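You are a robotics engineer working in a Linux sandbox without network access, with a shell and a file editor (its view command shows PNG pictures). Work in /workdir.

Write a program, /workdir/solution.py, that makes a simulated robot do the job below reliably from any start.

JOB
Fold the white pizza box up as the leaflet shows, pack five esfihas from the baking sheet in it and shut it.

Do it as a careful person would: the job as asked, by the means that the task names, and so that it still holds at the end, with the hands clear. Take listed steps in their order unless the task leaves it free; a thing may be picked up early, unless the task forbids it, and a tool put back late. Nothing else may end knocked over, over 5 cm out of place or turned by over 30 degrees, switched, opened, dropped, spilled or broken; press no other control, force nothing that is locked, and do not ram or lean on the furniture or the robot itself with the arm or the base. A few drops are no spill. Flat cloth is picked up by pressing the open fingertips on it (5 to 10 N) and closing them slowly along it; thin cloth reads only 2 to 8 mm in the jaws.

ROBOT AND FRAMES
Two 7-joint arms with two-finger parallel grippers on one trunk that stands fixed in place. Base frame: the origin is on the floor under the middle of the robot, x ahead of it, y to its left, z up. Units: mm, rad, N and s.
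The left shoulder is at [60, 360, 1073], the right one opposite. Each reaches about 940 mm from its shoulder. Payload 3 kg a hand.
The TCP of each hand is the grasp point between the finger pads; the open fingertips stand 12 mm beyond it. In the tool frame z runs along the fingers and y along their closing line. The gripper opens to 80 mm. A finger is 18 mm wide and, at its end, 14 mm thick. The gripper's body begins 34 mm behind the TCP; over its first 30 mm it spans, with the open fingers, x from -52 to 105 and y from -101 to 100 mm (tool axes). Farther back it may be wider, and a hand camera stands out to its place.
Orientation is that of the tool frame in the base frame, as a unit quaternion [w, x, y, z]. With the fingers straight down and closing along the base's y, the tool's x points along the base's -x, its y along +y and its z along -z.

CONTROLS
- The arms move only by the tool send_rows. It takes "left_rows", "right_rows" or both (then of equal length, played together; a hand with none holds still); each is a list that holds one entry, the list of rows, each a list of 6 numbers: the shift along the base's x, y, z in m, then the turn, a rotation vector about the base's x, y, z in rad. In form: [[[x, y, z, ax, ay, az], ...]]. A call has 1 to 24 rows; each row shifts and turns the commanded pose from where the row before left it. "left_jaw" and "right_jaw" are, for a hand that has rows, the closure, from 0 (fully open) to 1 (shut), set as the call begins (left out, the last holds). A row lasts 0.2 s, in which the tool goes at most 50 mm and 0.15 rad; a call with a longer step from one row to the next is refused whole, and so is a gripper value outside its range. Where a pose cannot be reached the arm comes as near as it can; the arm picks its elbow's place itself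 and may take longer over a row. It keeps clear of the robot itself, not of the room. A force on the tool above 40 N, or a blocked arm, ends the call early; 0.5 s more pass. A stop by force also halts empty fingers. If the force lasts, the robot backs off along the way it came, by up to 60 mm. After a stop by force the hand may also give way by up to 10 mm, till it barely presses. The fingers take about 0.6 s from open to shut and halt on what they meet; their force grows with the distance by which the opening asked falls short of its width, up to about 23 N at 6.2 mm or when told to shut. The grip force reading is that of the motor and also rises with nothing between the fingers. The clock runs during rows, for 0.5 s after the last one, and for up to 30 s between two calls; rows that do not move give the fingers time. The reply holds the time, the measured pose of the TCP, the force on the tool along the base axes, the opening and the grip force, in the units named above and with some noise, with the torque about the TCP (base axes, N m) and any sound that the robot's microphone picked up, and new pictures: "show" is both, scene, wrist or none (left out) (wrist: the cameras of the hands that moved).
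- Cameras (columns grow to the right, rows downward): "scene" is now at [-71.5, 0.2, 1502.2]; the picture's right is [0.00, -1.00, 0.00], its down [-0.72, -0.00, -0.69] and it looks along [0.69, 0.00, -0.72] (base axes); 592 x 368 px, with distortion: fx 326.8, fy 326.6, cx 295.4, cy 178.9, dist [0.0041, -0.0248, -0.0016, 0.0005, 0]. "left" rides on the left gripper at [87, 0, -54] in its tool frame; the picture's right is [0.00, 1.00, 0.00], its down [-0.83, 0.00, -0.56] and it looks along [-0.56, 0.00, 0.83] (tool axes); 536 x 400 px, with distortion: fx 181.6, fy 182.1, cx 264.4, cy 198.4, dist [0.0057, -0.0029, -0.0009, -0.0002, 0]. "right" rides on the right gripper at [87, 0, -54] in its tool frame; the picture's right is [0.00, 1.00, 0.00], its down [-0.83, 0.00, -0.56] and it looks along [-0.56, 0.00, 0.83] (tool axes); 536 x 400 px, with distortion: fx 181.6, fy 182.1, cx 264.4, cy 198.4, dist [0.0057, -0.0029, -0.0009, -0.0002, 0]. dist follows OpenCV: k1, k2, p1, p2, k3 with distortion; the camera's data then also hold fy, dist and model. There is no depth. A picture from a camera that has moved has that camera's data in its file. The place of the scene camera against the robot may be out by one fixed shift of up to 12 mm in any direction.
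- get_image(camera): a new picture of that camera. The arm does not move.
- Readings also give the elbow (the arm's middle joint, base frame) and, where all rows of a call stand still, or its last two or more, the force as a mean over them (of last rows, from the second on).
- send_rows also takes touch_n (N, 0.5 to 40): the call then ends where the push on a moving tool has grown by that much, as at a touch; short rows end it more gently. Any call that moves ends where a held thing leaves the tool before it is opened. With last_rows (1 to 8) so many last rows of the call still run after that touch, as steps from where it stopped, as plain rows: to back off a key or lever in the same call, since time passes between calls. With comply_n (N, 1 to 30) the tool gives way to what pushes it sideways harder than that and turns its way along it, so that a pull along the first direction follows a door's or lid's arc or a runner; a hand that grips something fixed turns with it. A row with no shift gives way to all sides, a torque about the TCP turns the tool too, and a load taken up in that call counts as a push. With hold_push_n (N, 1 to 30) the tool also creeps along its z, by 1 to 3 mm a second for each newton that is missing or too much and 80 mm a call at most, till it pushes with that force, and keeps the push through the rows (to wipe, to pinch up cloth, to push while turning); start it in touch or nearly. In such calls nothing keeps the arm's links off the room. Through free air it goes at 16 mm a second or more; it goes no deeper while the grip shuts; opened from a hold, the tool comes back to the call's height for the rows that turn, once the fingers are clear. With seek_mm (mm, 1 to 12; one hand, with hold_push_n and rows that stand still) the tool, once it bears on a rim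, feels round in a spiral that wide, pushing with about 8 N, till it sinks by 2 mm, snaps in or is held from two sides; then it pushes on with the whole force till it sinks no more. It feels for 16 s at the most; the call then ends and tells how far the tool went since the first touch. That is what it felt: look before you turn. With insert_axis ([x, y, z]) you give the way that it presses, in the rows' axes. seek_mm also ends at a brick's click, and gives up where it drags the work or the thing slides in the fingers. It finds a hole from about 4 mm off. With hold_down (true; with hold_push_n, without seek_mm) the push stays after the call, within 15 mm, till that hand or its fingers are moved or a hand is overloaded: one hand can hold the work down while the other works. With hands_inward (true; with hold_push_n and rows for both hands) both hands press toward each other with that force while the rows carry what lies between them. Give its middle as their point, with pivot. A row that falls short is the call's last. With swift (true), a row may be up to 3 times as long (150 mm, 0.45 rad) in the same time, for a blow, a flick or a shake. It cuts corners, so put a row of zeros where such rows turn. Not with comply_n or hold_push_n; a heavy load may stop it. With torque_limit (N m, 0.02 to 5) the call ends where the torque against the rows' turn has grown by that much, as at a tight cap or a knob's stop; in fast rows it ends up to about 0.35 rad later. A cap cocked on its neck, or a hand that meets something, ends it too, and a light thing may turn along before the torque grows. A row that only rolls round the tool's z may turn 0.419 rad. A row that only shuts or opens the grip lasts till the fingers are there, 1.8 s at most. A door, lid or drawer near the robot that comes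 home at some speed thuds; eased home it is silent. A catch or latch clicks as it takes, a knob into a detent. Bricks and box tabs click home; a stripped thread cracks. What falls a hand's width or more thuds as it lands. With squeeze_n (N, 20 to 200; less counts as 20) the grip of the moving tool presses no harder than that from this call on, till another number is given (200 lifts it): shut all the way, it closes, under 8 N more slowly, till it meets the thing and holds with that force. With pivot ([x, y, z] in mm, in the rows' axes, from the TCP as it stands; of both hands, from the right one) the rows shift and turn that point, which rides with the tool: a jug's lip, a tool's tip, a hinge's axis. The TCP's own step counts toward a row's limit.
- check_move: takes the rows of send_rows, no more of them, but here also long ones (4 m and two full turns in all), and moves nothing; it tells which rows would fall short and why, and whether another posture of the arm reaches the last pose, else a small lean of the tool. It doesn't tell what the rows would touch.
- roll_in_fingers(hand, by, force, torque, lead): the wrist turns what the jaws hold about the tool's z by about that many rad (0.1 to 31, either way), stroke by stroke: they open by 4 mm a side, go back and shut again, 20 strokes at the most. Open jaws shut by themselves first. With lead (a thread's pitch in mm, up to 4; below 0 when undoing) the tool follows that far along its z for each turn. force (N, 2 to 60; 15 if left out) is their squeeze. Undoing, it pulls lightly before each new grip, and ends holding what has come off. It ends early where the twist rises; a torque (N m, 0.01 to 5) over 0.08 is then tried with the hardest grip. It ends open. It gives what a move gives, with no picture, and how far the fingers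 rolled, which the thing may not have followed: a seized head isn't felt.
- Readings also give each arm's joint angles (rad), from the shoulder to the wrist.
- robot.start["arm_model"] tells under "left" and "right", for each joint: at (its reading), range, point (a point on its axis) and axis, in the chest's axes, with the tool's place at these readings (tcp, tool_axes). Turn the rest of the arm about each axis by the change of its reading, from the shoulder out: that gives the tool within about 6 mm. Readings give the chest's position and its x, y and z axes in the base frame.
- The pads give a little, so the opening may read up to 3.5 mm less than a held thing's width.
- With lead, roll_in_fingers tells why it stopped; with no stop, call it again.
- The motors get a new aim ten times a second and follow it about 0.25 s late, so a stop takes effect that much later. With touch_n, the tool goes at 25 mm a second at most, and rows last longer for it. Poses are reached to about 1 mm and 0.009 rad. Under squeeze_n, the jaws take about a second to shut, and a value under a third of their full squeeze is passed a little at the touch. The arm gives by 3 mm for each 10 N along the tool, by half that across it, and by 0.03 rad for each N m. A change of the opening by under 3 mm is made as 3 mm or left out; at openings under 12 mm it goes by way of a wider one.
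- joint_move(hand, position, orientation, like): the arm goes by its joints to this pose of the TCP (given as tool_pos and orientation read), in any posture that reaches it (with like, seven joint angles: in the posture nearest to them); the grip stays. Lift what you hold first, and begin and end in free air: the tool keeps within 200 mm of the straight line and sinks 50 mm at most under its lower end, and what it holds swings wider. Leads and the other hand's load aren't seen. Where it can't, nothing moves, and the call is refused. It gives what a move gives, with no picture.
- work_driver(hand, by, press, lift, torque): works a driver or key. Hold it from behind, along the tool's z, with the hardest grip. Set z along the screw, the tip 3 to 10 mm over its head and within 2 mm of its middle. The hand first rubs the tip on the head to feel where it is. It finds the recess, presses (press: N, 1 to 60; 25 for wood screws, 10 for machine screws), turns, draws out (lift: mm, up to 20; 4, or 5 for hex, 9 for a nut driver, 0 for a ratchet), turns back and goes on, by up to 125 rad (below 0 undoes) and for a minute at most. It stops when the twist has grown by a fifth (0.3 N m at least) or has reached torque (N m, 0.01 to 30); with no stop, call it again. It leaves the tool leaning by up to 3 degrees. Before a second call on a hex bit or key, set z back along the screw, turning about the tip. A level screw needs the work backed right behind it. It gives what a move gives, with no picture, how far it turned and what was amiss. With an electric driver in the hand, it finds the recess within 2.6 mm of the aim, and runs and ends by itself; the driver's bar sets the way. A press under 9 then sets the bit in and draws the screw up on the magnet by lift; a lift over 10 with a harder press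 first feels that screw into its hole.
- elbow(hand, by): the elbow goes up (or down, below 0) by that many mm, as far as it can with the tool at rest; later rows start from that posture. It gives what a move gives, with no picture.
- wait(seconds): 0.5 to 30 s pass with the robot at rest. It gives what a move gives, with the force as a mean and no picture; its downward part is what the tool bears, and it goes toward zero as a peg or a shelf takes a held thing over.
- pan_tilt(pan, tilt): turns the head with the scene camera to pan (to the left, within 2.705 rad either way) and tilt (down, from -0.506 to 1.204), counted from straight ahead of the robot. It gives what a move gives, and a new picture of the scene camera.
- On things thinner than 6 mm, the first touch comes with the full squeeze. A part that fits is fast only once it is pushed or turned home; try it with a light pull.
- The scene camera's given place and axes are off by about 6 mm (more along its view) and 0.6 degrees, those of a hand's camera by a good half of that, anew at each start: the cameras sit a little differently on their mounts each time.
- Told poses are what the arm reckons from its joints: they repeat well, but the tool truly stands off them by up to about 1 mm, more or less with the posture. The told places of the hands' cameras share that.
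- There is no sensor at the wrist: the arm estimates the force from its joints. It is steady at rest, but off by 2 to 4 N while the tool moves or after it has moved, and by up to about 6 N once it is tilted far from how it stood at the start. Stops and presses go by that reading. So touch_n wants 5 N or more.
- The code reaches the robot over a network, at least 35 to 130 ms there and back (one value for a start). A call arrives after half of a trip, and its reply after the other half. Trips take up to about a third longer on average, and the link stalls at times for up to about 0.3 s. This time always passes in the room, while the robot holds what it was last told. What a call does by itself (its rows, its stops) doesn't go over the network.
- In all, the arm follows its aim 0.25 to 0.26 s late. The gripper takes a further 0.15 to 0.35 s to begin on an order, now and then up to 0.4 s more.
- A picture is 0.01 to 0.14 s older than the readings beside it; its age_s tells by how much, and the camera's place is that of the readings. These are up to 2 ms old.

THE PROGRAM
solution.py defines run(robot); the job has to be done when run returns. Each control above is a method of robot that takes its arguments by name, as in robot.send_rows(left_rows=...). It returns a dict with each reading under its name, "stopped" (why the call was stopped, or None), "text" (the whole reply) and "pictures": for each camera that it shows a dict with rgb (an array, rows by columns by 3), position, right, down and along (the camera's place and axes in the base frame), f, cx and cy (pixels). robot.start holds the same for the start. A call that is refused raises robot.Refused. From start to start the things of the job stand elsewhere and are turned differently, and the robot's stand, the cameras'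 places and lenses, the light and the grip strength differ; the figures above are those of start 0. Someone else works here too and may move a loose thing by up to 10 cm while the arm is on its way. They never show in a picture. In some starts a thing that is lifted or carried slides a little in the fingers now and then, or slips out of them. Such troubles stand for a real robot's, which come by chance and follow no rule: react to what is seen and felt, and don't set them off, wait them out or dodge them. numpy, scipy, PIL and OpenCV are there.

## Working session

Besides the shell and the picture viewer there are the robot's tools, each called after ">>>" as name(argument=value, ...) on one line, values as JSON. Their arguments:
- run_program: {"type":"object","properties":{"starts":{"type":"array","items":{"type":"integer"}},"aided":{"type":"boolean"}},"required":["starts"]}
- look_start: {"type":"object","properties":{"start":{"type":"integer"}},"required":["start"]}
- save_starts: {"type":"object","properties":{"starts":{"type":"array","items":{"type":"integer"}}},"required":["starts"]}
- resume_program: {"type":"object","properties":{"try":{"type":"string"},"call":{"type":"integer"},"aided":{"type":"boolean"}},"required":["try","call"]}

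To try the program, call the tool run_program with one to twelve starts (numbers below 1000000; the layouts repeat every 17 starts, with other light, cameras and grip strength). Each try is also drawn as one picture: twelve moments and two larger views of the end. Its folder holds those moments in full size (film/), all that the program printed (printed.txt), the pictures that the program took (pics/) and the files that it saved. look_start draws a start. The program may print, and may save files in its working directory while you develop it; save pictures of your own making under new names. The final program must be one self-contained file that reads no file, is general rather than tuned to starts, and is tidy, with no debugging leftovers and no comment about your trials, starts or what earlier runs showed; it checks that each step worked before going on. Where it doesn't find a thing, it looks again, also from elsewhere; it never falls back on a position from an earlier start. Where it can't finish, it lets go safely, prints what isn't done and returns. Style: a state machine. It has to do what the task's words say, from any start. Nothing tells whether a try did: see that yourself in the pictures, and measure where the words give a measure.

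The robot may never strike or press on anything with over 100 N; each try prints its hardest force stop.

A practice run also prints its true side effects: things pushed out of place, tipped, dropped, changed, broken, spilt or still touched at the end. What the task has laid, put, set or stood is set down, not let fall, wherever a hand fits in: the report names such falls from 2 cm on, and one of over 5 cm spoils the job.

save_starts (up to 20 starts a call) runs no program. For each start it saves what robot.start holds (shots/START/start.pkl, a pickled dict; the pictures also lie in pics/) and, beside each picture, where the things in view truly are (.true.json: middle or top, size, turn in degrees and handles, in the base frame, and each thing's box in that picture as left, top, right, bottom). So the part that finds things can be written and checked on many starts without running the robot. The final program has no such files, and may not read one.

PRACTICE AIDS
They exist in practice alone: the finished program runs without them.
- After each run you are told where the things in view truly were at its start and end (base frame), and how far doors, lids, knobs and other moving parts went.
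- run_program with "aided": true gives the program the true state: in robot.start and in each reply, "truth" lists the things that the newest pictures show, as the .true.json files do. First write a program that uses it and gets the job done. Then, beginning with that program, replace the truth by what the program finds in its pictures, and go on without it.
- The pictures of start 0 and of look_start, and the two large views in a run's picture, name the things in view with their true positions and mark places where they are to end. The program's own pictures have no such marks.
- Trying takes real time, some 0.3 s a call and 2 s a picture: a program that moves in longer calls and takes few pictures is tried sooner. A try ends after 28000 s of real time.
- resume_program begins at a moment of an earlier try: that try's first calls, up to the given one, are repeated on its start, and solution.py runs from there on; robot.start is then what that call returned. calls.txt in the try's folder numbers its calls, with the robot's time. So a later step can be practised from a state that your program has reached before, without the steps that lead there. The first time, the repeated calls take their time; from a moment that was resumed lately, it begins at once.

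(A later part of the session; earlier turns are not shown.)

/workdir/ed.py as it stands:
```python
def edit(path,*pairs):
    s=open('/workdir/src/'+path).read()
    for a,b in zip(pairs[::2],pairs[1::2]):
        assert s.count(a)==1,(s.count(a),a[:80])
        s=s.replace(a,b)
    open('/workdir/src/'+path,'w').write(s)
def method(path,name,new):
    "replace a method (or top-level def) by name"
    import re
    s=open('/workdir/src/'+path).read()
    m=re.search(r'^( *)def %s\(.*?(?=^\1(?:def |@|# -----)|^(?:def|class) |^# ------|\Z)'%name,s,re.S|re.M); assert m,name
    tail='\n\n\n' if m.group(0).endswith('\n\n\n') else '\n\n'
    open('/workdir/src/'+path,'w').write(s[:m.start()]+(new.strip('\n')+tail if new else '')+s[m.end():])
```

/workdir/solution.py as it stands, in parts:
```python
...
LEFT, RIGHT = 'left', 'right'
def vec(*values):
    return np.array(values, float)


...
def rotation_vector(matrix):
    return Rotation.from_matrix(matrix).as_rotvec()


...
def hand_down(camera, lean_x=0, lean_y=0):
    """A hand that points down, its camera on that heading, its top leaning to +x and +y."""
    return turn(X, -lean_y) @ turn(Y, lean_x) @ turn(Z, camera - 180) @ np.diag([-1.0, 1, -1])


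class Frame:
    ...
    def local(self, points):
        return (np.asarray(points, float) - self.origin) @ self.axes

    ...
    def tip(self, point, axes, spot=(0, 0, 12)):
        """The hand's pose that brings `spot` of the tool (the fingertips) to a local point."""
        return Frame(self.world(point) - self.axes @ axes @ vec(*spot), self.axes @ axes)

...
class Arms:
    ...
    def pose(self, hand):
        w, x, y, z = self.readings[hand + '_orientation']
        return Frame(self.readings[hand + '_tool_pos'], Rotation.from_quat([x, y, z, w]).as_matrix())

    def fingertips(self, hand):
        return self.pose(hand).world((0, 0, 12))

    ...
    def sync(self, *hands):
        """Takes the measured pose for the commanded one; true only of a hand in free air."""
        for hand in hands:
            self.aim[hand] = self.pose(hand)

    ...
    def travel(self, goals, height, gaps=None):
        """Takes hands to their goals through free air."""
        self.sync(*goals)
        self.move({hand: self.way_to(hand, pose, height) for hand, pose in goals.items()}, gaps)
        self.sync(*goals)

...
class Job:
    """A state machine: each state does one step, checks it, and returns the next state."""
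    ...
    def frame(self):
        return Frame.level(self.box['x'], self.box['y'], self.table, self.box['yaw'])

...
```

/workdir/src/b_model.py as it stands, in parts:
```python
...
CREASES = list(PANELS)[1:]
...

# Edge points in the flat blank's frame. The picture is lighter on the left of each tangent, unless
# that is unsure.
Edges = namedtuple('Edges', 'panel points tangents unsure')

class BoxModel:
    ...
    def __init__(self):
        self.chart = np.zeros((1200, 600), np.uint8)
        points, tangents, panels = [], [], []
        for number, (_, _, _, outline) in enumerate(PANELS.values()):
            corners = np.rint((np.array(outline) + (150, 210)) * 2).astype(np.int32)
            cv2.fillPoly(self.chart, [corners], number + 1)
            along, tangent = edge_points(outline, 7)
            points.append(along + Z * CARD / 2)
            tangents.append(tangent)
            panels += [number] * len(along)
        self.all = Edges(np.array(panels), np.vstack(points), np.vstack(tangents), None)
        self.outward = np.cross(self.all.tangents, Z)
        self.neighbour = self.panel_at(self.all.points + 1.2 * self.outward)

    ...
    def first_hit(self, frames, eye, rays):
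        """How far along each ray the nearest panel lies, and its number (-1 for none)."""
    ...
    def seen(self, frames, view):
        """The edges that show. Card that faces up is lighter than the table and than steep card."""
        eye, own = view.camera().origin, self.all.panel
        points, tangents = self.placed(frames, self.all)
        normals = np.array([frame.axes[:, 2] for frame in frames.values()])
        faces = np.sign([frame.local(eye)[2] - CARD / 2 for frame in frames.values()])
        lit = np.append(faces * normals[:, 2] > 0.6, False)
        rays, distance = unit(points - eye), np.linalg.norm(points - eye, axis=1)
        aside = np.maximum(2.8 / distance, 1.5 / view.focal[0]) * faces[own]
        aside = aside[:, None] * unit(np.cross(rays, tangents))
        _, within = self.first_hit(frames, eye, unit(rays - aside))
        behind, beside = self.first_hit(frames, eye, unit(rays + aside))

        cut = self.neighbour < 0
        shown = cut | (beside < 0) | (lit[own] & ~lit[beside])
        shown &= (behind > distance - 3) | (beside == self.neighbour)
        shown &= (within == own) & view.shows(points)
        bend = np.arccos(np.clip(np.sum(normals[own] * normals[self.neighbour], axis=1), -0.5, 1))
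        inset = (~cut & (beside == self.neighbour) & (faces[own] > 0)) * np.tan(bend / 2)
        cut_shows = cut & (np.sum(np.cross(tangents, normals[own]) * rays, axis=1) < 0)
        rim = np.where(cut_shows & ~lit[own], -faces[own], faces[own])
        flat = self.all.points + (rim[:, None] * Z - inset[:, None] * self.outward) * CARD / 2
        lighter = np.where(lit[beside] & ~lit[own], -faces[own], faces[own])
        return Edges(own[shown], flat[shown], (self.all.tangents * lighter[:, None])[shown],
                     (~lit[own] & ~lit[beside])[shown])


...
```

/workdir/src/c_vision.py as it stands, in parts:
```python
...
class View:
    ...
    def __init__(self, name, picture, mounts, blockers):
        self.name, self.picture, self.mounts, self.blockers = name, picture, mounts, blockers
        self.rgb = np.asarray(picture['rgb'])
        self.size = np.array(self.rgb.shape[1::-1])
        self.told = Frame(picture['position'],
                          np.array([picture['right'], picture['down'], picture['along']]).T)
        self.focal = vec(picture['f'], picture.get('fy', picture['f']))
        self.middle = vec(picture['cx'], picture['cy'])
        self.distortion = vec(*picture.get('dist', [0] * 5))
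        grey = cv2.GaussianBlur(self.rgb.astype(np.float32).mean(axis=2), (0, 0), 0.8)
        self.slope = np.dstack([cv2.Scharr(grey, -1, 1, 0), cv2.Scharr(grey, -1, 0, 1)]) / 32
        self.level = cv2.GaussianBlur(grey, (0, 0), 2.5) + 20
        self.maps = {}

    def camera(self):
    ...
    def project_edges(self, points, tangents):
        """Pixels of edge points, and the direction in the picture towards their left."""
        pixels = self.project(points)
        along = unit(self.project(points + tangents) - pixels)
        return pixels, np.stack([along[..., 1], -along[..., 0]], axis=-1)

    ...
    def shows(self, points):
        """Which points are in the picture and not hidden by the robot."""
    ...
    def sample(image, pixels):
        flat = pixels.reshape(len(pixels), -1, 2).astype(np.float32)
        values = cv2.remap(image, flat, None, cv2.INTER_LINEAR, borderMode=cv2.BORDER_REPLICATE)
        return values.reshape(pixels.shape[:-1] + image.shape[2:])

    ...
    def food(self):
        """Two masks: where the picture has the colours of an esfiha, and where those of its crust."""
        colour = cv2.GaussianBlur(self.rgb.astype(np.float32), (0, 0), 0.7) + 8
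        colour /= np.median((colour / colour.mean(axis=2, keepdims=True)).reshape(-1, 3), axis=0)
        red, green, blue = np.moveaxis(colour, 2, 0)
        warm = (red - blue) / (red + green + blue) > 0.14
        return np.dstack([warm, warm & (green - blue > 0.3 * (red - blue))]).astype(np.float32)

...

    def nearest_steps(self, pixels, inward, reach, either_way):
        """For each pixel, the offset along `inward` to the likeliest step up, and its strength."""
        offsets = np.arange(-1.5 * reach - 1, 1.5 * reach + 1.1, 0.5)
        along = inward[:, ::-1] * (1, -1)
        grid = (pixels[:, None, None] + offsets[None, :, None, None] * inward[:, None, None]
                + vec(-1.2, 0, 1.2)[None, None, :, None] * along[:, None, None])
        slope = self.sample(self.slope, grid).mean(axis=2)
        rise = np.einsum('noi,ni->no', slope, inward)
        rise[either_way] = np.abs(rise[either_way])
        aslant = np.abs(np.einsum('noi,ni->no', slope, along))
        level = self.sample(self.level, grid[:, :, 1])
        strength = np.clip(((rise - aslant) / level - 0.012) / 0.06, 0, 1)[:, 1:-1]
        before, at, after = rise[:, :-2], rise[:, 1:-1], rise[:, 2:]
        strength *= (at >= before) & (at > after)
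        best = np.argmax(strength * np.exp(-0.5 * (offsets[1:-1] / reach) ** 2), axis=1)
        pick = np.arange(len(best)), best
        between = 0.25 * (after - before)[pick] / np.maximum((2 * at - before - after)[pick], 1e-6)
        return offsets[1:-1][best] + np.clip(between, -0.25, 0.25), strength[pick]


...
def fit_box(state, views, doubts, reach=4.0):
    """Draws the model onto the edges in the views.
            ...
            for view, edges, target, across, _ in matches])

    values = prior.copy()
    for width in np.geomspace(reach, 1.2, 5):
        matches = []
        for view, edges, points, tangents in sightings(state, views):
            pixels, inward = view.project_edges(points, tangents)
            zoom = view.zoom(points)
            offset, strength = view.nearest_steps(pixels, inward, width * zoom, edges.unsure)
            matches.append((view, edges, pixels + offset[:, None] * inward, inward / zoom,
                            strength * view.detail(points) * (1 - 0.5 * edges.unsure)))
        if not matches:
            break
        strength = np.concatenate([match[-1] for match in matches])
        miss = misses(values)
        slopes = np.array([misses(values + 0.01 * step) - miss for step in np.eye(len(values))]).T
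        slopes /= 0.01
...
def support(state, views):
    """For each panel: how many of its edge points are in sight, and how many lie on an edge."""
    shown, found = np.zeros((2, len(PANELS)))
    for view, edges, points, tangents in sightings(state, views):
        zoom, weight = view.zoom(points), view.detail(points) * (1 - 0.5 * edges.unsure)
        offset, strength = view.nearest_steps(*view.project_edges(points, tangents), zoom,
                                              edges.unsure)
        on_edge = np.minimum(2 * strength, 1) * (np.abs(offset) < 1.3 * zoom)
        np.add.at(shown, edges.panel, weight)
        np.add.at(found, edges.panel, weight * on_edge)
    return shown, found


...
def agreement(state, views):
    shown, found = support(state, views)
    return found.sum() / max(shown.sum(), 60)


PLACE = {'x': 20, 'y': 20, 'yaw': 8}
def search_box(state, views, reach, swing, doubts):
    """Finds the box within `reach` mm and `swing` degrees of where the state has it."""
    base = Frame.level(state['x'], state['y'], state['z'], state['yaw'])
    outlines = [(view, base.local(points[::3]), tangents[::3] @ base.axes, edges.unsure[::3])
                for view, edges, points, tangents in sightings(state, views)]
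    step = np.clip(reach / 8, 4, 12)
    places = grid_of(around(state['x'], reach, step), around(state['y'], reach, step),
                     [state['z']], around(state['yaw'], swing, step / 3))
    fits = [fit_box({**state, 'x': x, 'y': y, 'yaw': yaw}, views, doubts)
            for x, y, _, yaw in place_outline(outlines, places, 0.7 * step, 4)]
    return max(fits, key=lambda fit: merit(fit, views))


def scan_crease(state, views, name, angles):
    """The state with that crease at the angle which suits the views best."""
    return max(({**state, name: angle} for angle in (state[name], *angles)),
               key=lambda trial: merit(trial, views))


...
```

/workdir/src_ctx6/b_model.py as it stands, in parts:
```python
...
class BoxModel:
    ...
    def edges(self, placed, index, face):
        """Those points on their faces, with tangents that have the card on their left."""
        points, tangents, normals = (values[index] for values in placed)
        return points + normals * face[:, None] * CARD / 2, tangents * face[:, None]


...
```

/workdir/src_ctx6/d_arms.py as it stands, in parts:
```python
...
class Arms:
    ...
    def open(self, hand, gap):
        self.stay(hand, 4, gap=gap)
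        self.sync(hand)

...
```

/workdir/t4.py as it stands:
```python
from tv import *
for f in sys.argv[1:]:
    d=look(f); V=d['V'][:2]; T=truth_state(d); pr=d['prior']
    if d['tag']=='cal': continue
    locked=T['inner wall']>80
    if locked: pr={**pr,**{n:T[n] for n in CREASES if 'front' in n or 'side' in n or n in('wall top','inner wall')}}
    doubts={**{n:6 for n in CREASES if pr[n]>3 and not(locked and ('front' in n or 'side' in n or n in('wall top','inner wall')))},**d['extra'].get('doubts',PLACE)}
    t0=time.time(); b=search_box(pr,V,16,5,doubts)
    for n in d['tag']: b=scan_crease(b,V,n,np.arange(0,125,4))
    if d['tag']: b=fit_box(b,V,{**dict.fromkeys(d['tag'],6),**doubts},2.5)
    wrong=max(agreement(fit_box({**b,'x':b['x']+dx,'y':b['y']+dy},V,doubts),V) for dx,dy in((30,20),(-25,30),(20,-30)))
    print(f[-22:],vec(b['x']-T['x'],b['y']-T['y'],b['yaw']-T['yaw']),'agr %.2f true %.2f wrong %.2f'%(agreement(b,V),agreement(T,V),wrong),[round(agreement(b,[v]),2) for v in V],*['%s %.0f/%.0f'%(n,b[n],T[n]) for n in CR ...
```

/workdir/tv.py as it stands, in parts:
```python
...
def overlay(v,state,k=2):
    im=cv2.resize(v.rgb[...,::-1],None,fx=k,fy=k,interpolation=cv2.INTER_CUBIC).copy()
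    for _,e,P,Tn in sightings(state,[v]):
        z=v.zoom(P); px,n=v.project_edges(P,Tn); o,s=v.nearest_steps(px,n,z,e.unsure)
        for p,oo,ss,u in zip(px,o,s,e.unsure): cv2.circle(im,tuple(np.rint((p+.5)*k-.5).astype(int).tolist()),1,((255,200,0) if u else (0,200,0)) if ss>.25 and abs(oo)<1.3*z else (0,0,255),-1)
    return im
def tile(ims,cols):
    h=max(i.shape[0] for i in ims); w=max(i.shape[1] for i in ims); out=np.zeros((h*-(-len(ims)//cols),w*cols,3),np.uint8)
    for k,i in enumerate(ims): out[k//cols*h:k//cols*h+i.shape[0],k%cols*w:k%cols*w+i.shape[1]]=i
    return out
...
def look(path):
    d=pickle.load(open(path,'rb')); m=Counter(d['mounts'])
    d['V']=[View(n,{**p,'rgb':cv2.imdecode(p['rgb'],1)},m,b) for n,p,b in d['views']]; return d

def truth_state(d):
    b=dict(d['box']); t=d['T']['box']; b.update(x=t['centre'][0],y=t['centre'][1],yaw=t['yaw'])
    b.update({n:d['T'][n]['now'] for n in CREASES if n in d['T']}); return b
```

View /workdir/runs/068_start3/film.png

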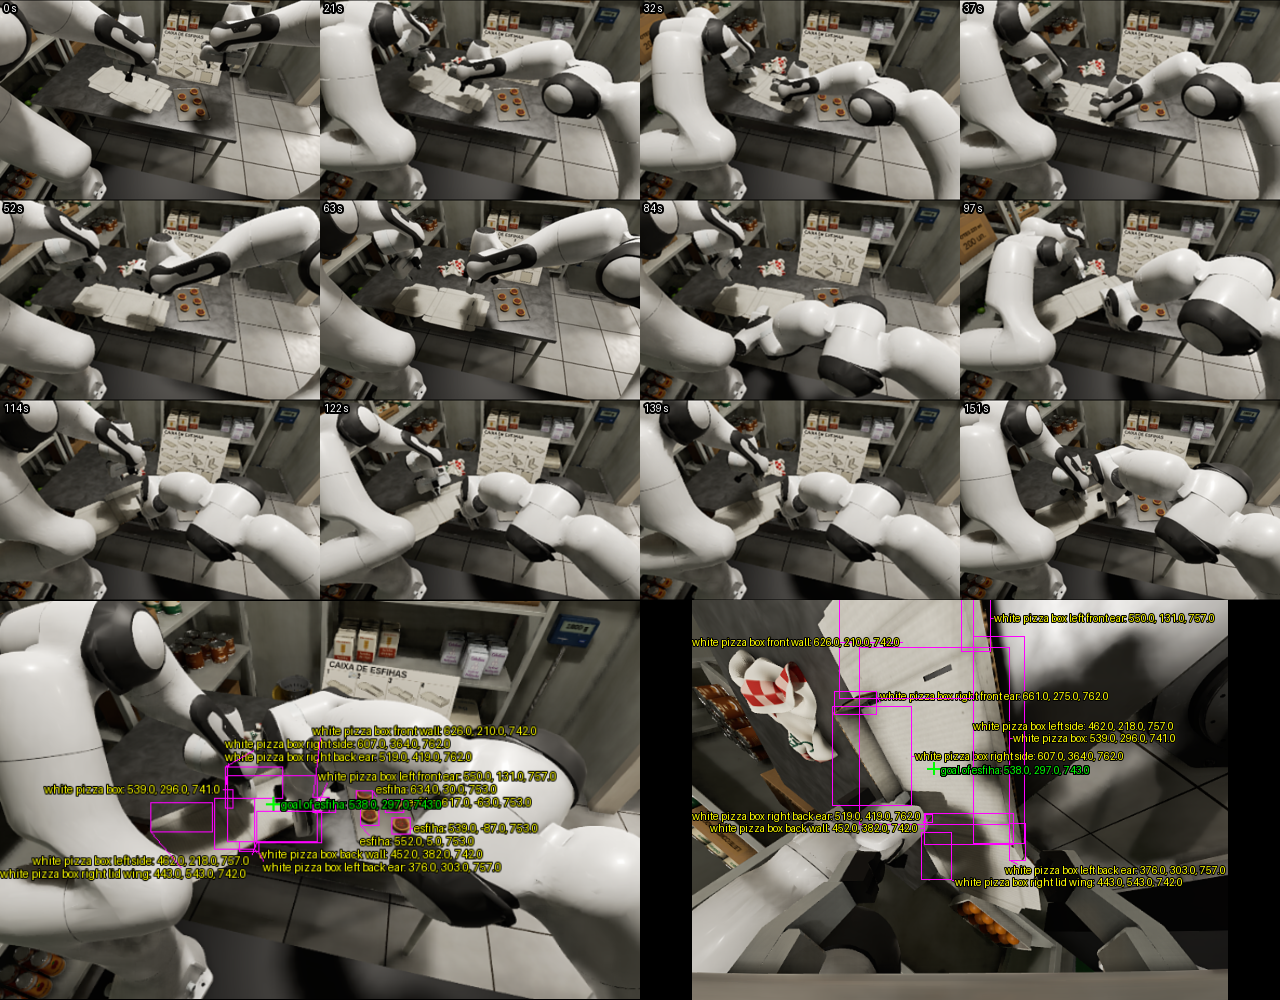

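```bash
cd /workdir && cat src/[a-e]_*.py > solution.py && cat >> solution.py <<'E'
np.set_printoptions(precision=2,suppress=True,linewidth=200)
def run(robot):
    job=Job(robot); A=job.arms; A.readings.update(robot.wait(seconds=0.5)); A.sync(LEFT,RIGHT); job.box.update(x=539,y=296,yaw=45)
    def st(t): print(t,'R',job.frame.local(A.fingertips(RIGHT)).round(),vec(*A.readings['right_joint angles']),vec(*A.readings['right_elbow']).round(),'L',vec(*A.readings['left_joint angles']),vec(*A.readings['left_elbow']).round())
    def chk(p):
        a=A.pose(RIGHT); row=np.r_[(p.origin-a.origin)/1000,rotation_vector(p.axes@a.axes.T)]/8
        print('CHK',robot.check_move(right_rows=[[row.tolist()]*8])['text'][:420])
    st('start'); g=job.frame.tip((-70,-40,150),hand_down(180,-10)); chk(g)
    r=robot.send_rows(right_rows=[[[0,0,.04,0,0,0]]*2]); A.readings.update(r); A.sync(RIGHT)
    try: A.travel({RIGHT:g},890)
    except Setback: print(A.readings['text'][:300])
    st('after'); chk(g)
    r=robot.elbow(hand='right',by=300); print(r['text'][:150]); A.readings.update(r); A.sync(RIGHT); st('elbow'); chk(g)
    try: A.travel({RIGHT:g},890)
    except Setback: print('short')
    st('again')
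E
```

```text
(no output)
```

>>> resume_program(try="068_start3", call=62, aided=true)

```text
start 3: the program ran to its end; ended at 155 s after 8 calls; force stops 0; side effects: esfiha box right side is still touched; picture: runs/069_start3/film.png
truly, at the start (base frame, mm): white pizza box middle [639.0, 300.0, 742.0], turned -15.0 degrees; esfiha middle [696.0, -39.0, 753.0], turned 107.0 degrees; white pizza box inside top [640.0, 301.0, 744.0], turned -15.0 degrees; esfiha middle [552.0, 5.0, 753.0], turned -43.0 degrees; esfiha middle [539.0, -87.0, 753.0], turned 27.0 degrees; esfiha middle [634.0, 30.0, 753.0], turned 177.0 degrees; esfiha middle [617.0, -63.0, 753.0], turned -113.0 degrees; white pizza box left front ear middle [493.0, 211.0, 742.0], turned to 0.0 degrees (shut 90.0, open 0.0); white pizza box left side middle [526.0, 331.0, 742.0], turned to 0.0 degrees (shut 90.0, open 0.0); white pizza box front wall middle [607.0, 182.0, 742.0], turned to -0.0 degrees (shut 90.0, open 0.0); white pizza box wall top middle [600.0, 159.0, 742.0], turned to -0.0 degrees (shut 90.0, open 0.0); white pizza box inner wall middle [594.0, 136.0, 742.0], turned to -0.0 degrees (shut 90.0, open 0.0); baking sheet middle [605.0, -23.0, 745.0], turned 107.0 degrees; white pizza box left back ear middle [559.0, 448.0, 742.0], turned to -0.0 degrees (shut 90.0, open 0.0); white pizza box back wall middle [672.0, 418.0, 742.0], turned to -0.0 degrees (shut 90.0, open 0.0); white pizza box right front ear middle [719.0, 149.0, 742.0], turned to -0.0 degrees (shut 90.0, open 0.0)
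truly, at the end (base frame, mm): white pizza box middle [539.0, 296.0, 741.0], turned 45.0 degrees; esfiha middle [696.0, -39.0, 753.0], turned 107.0 degrees; white pizza box inside top [538.0, 297.0, 743.0], turned 45.0 degrees; esfiha middle [552.0, 5.0, 753.0], turned -43.0 degrees; esfiha middle [539.0, -87.0, 753.0], turned 27.0 degrees; esfiha middle [634.0, 30.0, 753.0], turned 177.0 degrees; esfiha middle [617.0, -63.0, 753.0], turned -113.0 degrees; white pizza box right back ear middle [519.0, 419.0, 762.0], turned to 83.4 degrees (shut 90.0, open 0.0); white pizza box right side middle [607.0, 364.0, 762.0], turned to 89.5 degrees (shut 90.0, open 0.0); white pizza box back wall middle [452.0, 382.0, 742.0], turned to 0.3 degrees (shut 90.0, open 0.0); white pizza box left side middle [462.0, 218.0, 757.0], turned to 49.9 degrees (shut 90.0, open 0.0); white pizza box right front ear middle [661.0, 275.0, 762.0], turned to 84.6 degrees (shut 90.0, open 0.0); white pizza box right lid wing middle [443.0, 543.0, 742.0], turned to 1.2 degrees (shut 90.0, open 0.0); white pizza box left front ear middle [550.0, 131.0, 757.0], turned to 0.3 degrees (shut 90.0, open 0.0); white pizza box left back ear middle [376.0, 303.0, 757.0], turned to 0.0 degrees (shut 90.0, open 0.0); white pizza box front wall middle [626.0, 210.0, 742.0], turned to 0.3 degrees (shut 90.0, open 0.0)
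truly, parts that move: white pizza box left front ear turns from 90 (shut) to 0 (open) degrees: 0 at the start, 0 to 0.3 on the way, 0.3 at the end; white pizza box left side turns from 90 (shut) to 0 (open) degrees: 0 at the start, 0 to 57.4 on the way, 49.9 at the end; white pizza box front wall turns from 90 (shut) to 0 (open) degrees: -0 at the start, -0 to 0.4 on the way, 0.3 at the end; white pizza box wall top turns from 90 (shut) to 0 (open) degrees: -0 at the start, -0 to -0 on the way, -0 at the end; white pizza box inner wall turns from 90 (shut) to 0 (open) degrees: -0 at the start, -0 to -0 on the way, -0 at the end; white pizza box left back ear turns from 90 (shut) to 0 (open) degrees: -0 at the start, -0 to -0 on the way, 0 at the end; white pizza box back wall turns from 90 (shut) to 0 (open) degrees: -0 at the start, -3.2 to 0.7 on the way, 0.3 at the end; white pizza box right front ear turns from 90 (shut) to 0 (open) degrees: -0 at the start, -0 to 166.9 on the way, 84.6 at the end
start R [-144.    0.   71.] [ 1.3   0.82 -0.48  1.58 -2.36 -0.28  1.14] [ 173. -100. 1234.] L [-0.35  0.54  0.21  2.31 -0.34  0.32 -0.62] [ 283.  422. 1304.]
CHK right hand would fall short: row 3, 4, 5, 6, 7, 8 (row 3: joint 6, 7 at its end (1 is at the shoulder); short by 11.0 mm and 0.14 rad; no clear posture reaches the last pose from here; it does with the tool turned by [0.175, 0.175, 0.052] rad about the base axes)
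time_s: 153.0
left_tool_pos: [568.3, 403.6, 758.0]
left_orientation: [0.004, 0.38, 0.925, 0.001]
left_ft_force: [-2.9, -0.5, 19.4]
left_still pressing with: 20
left_torque: [0.03, 0.39, -0.02]
left_finger_gap: 2.6
left_gripper_force: 35.6
left_joint angles: [-0.347, 0.536, 0.211, 2.311, -0.342, 0.31
after R [-130.   -8.  153.] [ 1.29  0.82 -0.46  1.31 -2.85 -0.58  1.94] [ 174.  -99. 1234.] L [-0.35  0.54  0.21  2.31 -0.34  0.31 -0.62] [ 283.  422. 1304.]
CHK right hand would fall short: row 1, 2, 3, 4, 5, 6, 7, 8 (row 1: joint 5, 6 at its end (1 is at the shoulder); short by 9.0 mm and 0.157 rad; no clear posture reaches the last pose from here; it does with the tool turned by [0.175, 0.192, 0.052] rad about the base axes)
time_s: 153.9
left_tool_pos: [568.3, 403.6, 758.0]
left_orientation: [0.004, 0.38, 0.925, 0.001]
left_ft_force: [-2.8, -0.2, 19.1]
left_still pressing
elbow R [-130.   -8.  152.] [ 1.29  0.82 -0.46  1.31 -2.85 -0.58  1.94] [ 174.  -99. 1233.] L [-0.35  0.54  0.21  2.31 -0.34  0.31 -0.62] [ 283.  422. 1304.]
CHK right hand would fall short: row 1, 2, 3, 4, 5, 6, 7, 8 (row 1: joint 5, 6 at its end (1 is at the shoulder); short by 9.0 mm and 0.157 rad; no clear posture reaches the last pose from here; it does with the tool turned by [0.175, 0.175, 0.052] rad about the base axes)
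short
again R [-130.   -8.  152.] [ 1.29  0.82 -0.46  1.31 -2.85 -0.58  1.94] [ 174.  -99. 1233.] L [-0.35  0.54  0.21  2.31 -0.34  0.31 -0.62] [ 283.  422. 1304.]
```

```bash
cd /workdir
ls runs/068_start1/film runs/068_start1/pics | head -30; python3 - <<'E'
import cv2,glob,numpy as np
f=sorted(glob.glob('/workdir/runs/068_start1/film/*')); p=sorted(glob.glob('/workdir/runs/068_start1/pics/*left.png'))
ims=[cv2.resize(cv2.imread(x),(700,480)) for x in (p[0],p[-1],f[-3],f[-1])]
cv2.imwrite('/workdir/tmp/m.png',np.vstack([np.hstack(ims[:2]),np.hstack(ims[2:])]))
E
```

```text
runs/068_start1/film:
00_0s.png
01_0s.png
02_2s.png
03_2s.png
04_23s.png
05_23s.png
06_29s.png
07_29s.png
08_34s.png
09_34s.png
10_38s.png
11_38s.png

runs/068_start1/pics:
000_left.json
000_left.png
000_right.json
000_right.png
000_scene.json
000_scene.png
002_scene.json
002_scene.png
003_left.json
003_left.png
004_right.json
004_right.png
007_left.json
007_left.png
008_right.json
```

View /workdir/tmp/m.png

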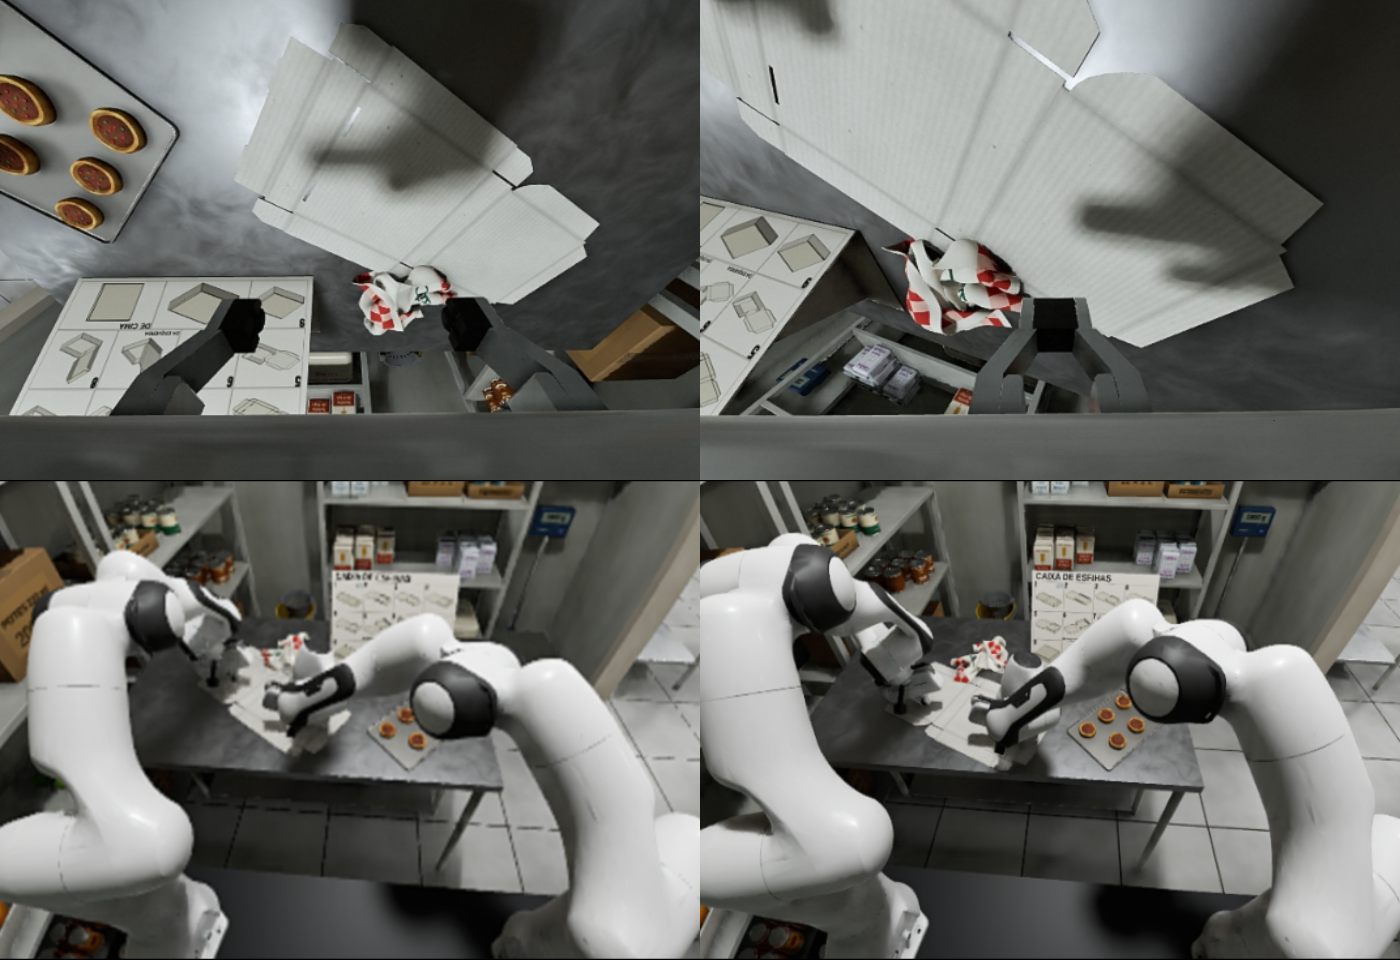

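```bash
cd /workdir && python3 - <<'E'
from tv import *
ims=[]
for f in ('5/look_093','7/look_122','5/look_066'):
    d=look(f'runs/068_start{f}.pkl'); T=truth_state(d); v=d['V'][0]
    c=cv2.GaussianBlur(v.rgb.astype(np.float32),(0,0),0.9)+10; c/=np.median((c/c.mean(2,keepdims=True)).reshape(-1,3),axis=0)
    w=(c[...,0]-c[...,2])/c.sum(2); w=w-cv2.medianBlur((w*255+128).clip(0,255).astype(np.uint8),11)/255+128/255
    ims+=[overlay(v,T,1.5)[:480],cv2.resize(cv2.cvtColor((w*2500).clip(0,255).astype(np.uint8),cv2.COLOR_GRAY2BGR),None,fx=1.5,fy=1.5)[:480]]
cv2.imwrite('tmp/m.png',tile(ims,2))
E
```

```text
(no output)
```

View /workdir/tmp/m.png

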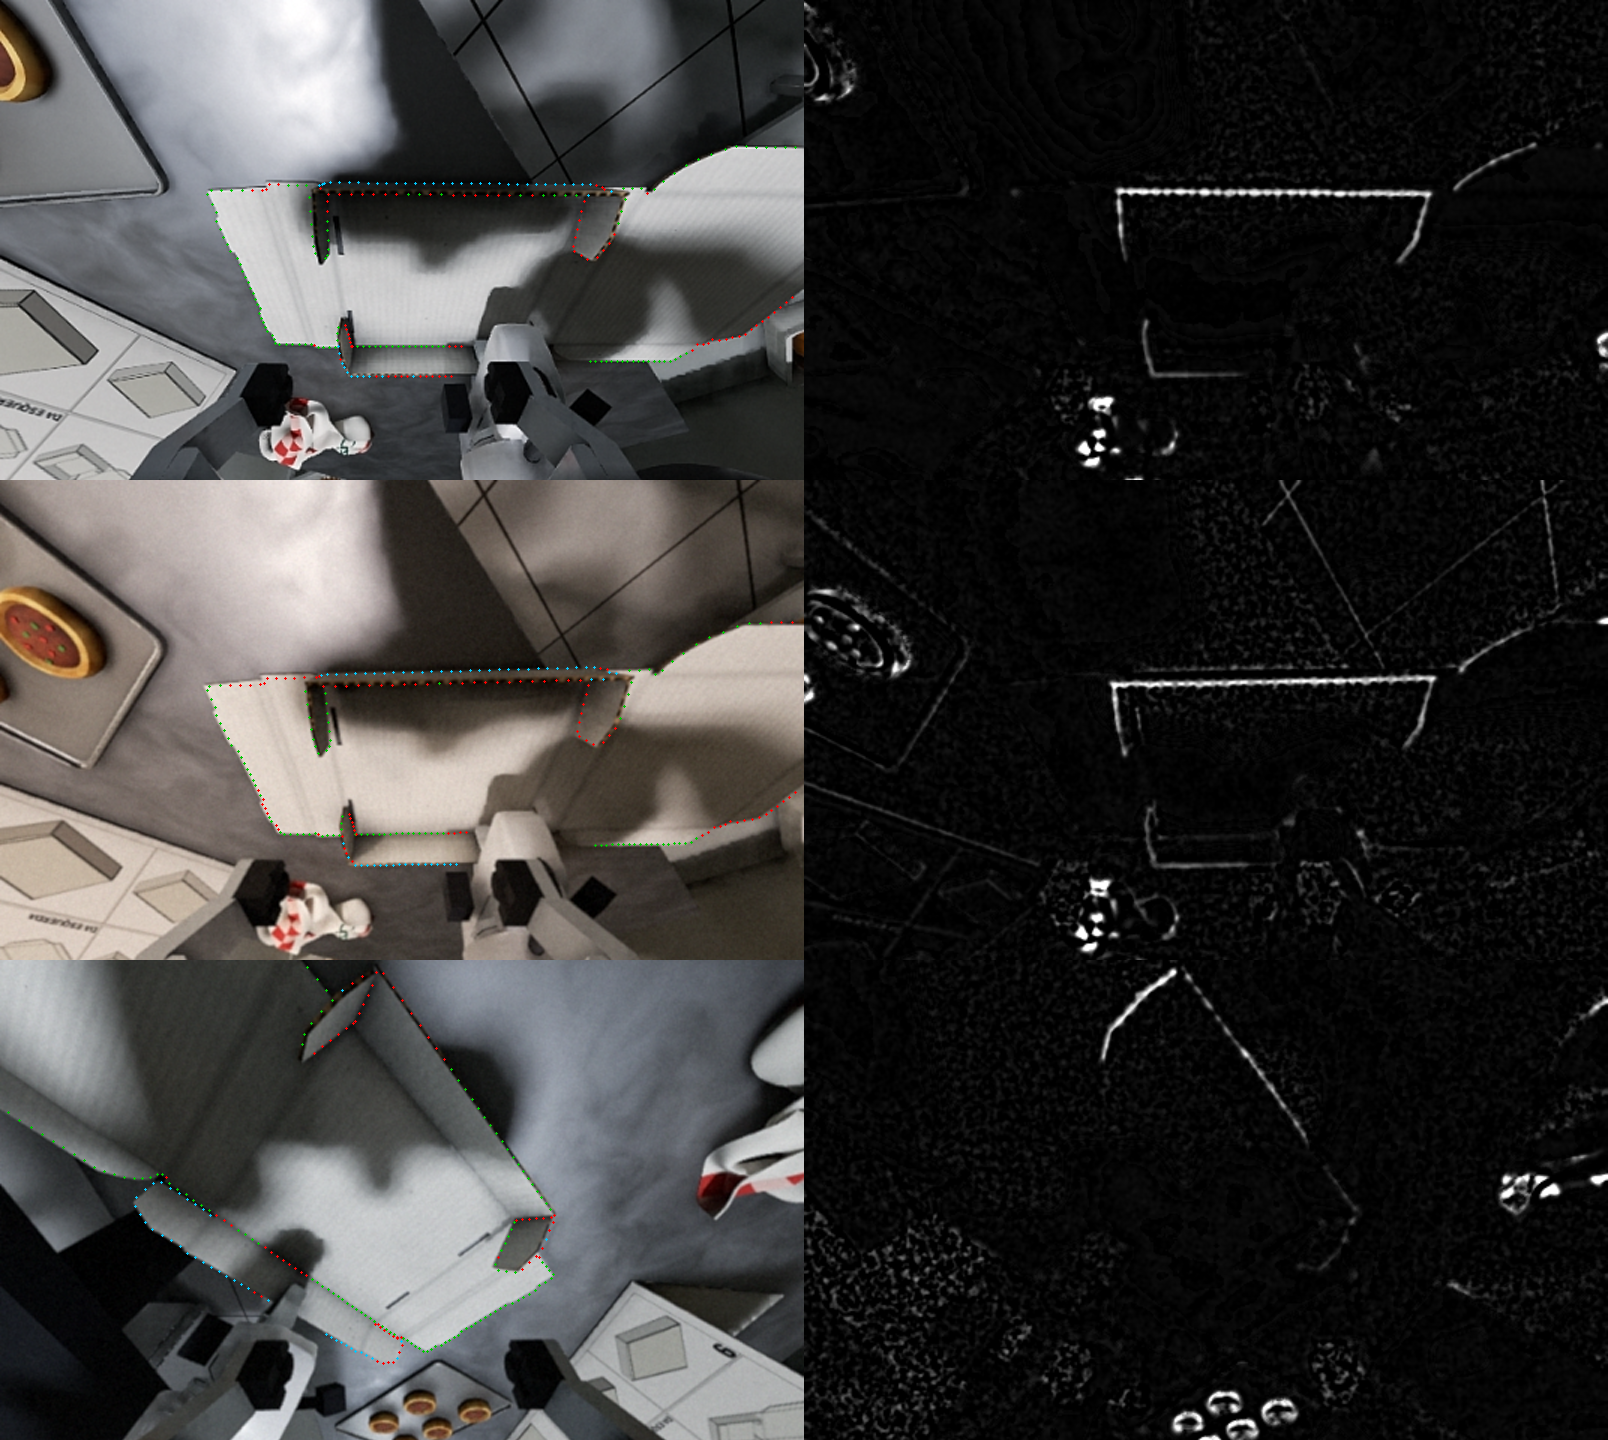

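```bash
cd /workdir && python3 - <<'E'
from ed import *
edit('b_model.py','''# Edge points in the flat blank's frame. The picture is lighter on the left of each tangent, unless
# that is unsure.
Edges = namedtuple('Edges', 'panel points tangents unsure')''','''# Edge points in the flat blank's frame. The picture is lighter on the left of each tangent, unless
# that is unsure; where the cut through the card faces the camera, it shows a brown line.
Edges = namedtuple('Edges', 'panel points tangents unsure brown')''',
'np.vstack(tangents), None)','np.vstack(tangents), None, None)',
'''        shown &= (within == own) & view.shows(points)
''','''        shown &= within == own
        cut_facing = cut * -np.sum(np.cross(tangents, normals[own]) * rays, axis=1)
        brown = (cut_facing > 0.4) & ~lit[own]
        shown[brown] = self.first_hit(frames, eye, rays[brown])[0] > distance[brown] - 1
        shown &= view.shows(points)
''','''        cut_shows = cut & (np.sum(np.cross(tangents, normals[own]) * rays, axis=1) < 0)
        rim = np.where(cut_shows & ~lit[own], -faces[own], faces[own])
''','''        rim = np.where((cut_facing > 0) & ~lit[own], -faces[own], faces[own]) * ~brown
''','(~lit[own] & ~lit[beside])[shown])','(~lit[own] & ~lit[beside] & ~brown)[shown], brown[shown])')
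edit('c_vision.py','''        self.maps = {}
''','''        colour = cv2.GaussianBlur(self.rgb.astype(np.float32), (0, 0), 0.8) + 1
        cast = np.median((colour / colour.mean(axis=2, keepdims=True)).reshape(-1, 3), axis=0)
        self.colour = colour / cast + 9
        self.warmth = (self.colour[..., 0] - self.colour[..., 2]) / self.colour.sum(axis=2)
        surround = cv2.medianBlur(np.clip(self.warmth * 400 + 128.5, 0, 255).astype(np.uint8), 15)
        self.brown = self.warmth - (surround.astype(np.float32) - 128) / 400
        self.maps = {}
''','''        colour = cv2.GaussianBlur(self.rgb.astype(np.float32), (0, 0), 0.7) + 8
        colour /= np.median((colour / colour.mean(axis=2, keepdims=True)).reshape(-1, 3), axis=0)
        red, green, blue = np.moveaxis(colour, 2, 0)
        warm = (red - blue) / (red + green + blue) > 0.14
''','''        red, green, blue = np.moveaxis(self.colour, 2, 0)
        warm = self.warmth > 0.14
''')
method('c_vision.py','nearest_steps','''
    def nearest_edges(self, pixels, inward, reach, edges):
        """For each pixel, the offset along `inward` to the likeliest edge, and its strength."""
        offsets = np.arange(-1.5 * reach - 1, 1.5 * reach + 1.1, 0.5)
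        along = inward[:, ::-1] * (1, -1)
        grid = (pixels[:, None, None] + offsets[None, :, None, None] * inward[:, None, None]
                + vec(-1.2, 0, 1.2)[None, None, :, None] * along[:, None, None])
        slope = self.sample(self.slope, grid).mean(axis=2)
        rise = np.einsum('noi,ni->no', slope, inward)
        rise[edges.unsure] = np.abs(rise[edges.unsure])
        aslant = np.abs(np.einsum('noi,ni->no', slope, along))
        contrast = (rise - aslant) / self.sample(self.level, grid[:, :, 1])
        brown = self.sample(self.brown, grid).mean(axis=2)[edges.brown]
        rise[edges.brown], contrast[edges.brown] = brown, 1.3 * brown
        strength = np.clip((contrast - 0.012) / 0.06, 0, 1)[:, 1:-1]
        before, at, after = rise[:, :-2], rise[:, 1:-1], rise[:, 2:]
        strength *= (at >= before) & (at > after)
        best = np.argmax(strength * np.exp(-0.5 * (offsets[1:-1] / reach) ** 2), axis=1)
        pick = np.arange(len(best)), best
        between = 0.25 * (after - before)[pick] / np.maximum((2 * at - before - after)[pick], 1e-6)
        return offsets[1:-1][best] + np.clip(between, -0.25, 0.25), strength[pick]
''')
edit('c_vision.py','view.nearest_steps(pixels, inward, width * zoom, edges.unsure)','view.nearest_edges(pixels, inward, width * zoom, edges)',
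'''view.nearest_steps(*view.project_edges(points, tangents), zoom,
                                              edges.unsure)''','view.nearest_edges(*view.project_edges(points, tangents), zoom, edges)',
'''    outlines = [(view, base.local(points[::3]), tangents[::3] @ base.axes, edges.unsure[::3])
''','''    outlines = [(view, base.local(points[::3]), tangents[::3] @ base.axes,
                 (edges.unsure | edges.brown)[::3])
''')
s=open('tv.py').read().replace('v.nearest_steps(px,n,z,e.unsure)','v.nearest_edges(px,n,z,e)').replace('e.unsure): cv2','e.unsure|e.brown): cv2'); open('tv.py','w').write(s)
open('t4.py','w').write('''from tv import *
from multiprocessing import Pool
def one(f):
    d=look(f)
    if d['tag']=='cal' or 'box' not in d['T']: return
    V=[v for v in d['V'] if v.name!='scene']; T=truth_state(d); pr=d['prior']; locked=d['extra'].get('locked',[])
    if ONLY and not any(pr[n]>3 for n in CREASES): return
    doubts={**{n:6 for n in CREASES if pr[n]>3 and n not in locked},**d['extra'].get('doubts',PLACE)}
    b=search_box(pr,V,16,5,doubts)
    for n in d['tag']: b=scan_crease(b,V,n,np.arange(0,125,4))
    if d['tag']: b=fit_box(b,V,{**dict.fromkeys(d['tag'],6),**doubts},2.5)
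    return ' '.join([f[9:].replace('/look','').replace('.pkl',''),str(vec(b['x']-T['x'],b['y']-T['y'],b['yaw']-T['yaw'])),'agr %.2f'%agreement(b,V),*['%s %.0f/%.0f'%(''.join(w[0] for w in n.split()),b[n],T[n]) for n in CREASES if n in d['tag'] or abs(b[n]-T[n])>8]])
ONLY=True
for r in Pool(2).map(one,sys.argv[1:],1):
    if r: print(r)
''')
E
OMP_NUM_THREADS=1 python3 t4.py runs/068_start{0,3,5,7}/look_*.pkl
```

```text
start0_034 [-0.1  0.9 -0.3] agr 0.88
start0_042 [ 0.6  1.3 -0.3] agr 0.65 fs 56/56
start0_052 [ 1.3  2.1 -0.4] agr 0.63 fs 54/51 ffe 86/86 fbe 87/85
start0_062 [-0.3  1.2 -0.7] agr 0.73 ns 51/50
start0_079 [-0.8  0.7  0.1] agr 0.76 ns 78/77 nfe 81/81 nbe 99/89
start0_091 [-1.9 -0.8  0.4] agr 0.65 fw 38/38
start3_036 [1.1 1.  0.4] agr 0.92
start3_044 [0.4 0.8 0.5] agr 0.63 fs 55/56
start3_054 [1.1 1.4 0.5] agr 0.62 fs 53/51 ffe 86/85 fbe 84/84
start5_048 [-0.7 -0.6  0.5] agr 0.95
start5_056 [-0.5  0.6  0.4] agr 0.69 fs 56/56
start5_066 [-0.3  1.6  0.6] agr 0.79 fs 53/50 ffe 84/84 fbe 8/84
start5_076 [-0.1 -0.6  0.5] agr 0.76 ns 51/50
start5_093 [-0.5 -0.1 -0.2] agr 0.79 ns 76/76 nfe 86/85 nbe 85/86
start5_105 [-2.1 -1.6  0.1] agr 0.78 fw 36/34
start7_077 [ 1.2  0.4 -0.6] agr 0.80
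start7_085 [ 0.7  0.9 -0.7] agr 0.55 fs 54/56
start7_095 [ 2.1  1.1 -0.1] agr 0.54 fs 53/51 ffe 87/86 fbe 87/86
start7_105 [ 1.3 -2.  -0.3] agr 0.73 ns 51/50
start7_122 [ 1.5 -1.6 -0.5] agr 0.80 ns 76/75 nfe 90/88 nbe 84/87
start7_134 [-0.9 -4.6  0.3] agr 0.72 fs 81/90 fw 37/32
```

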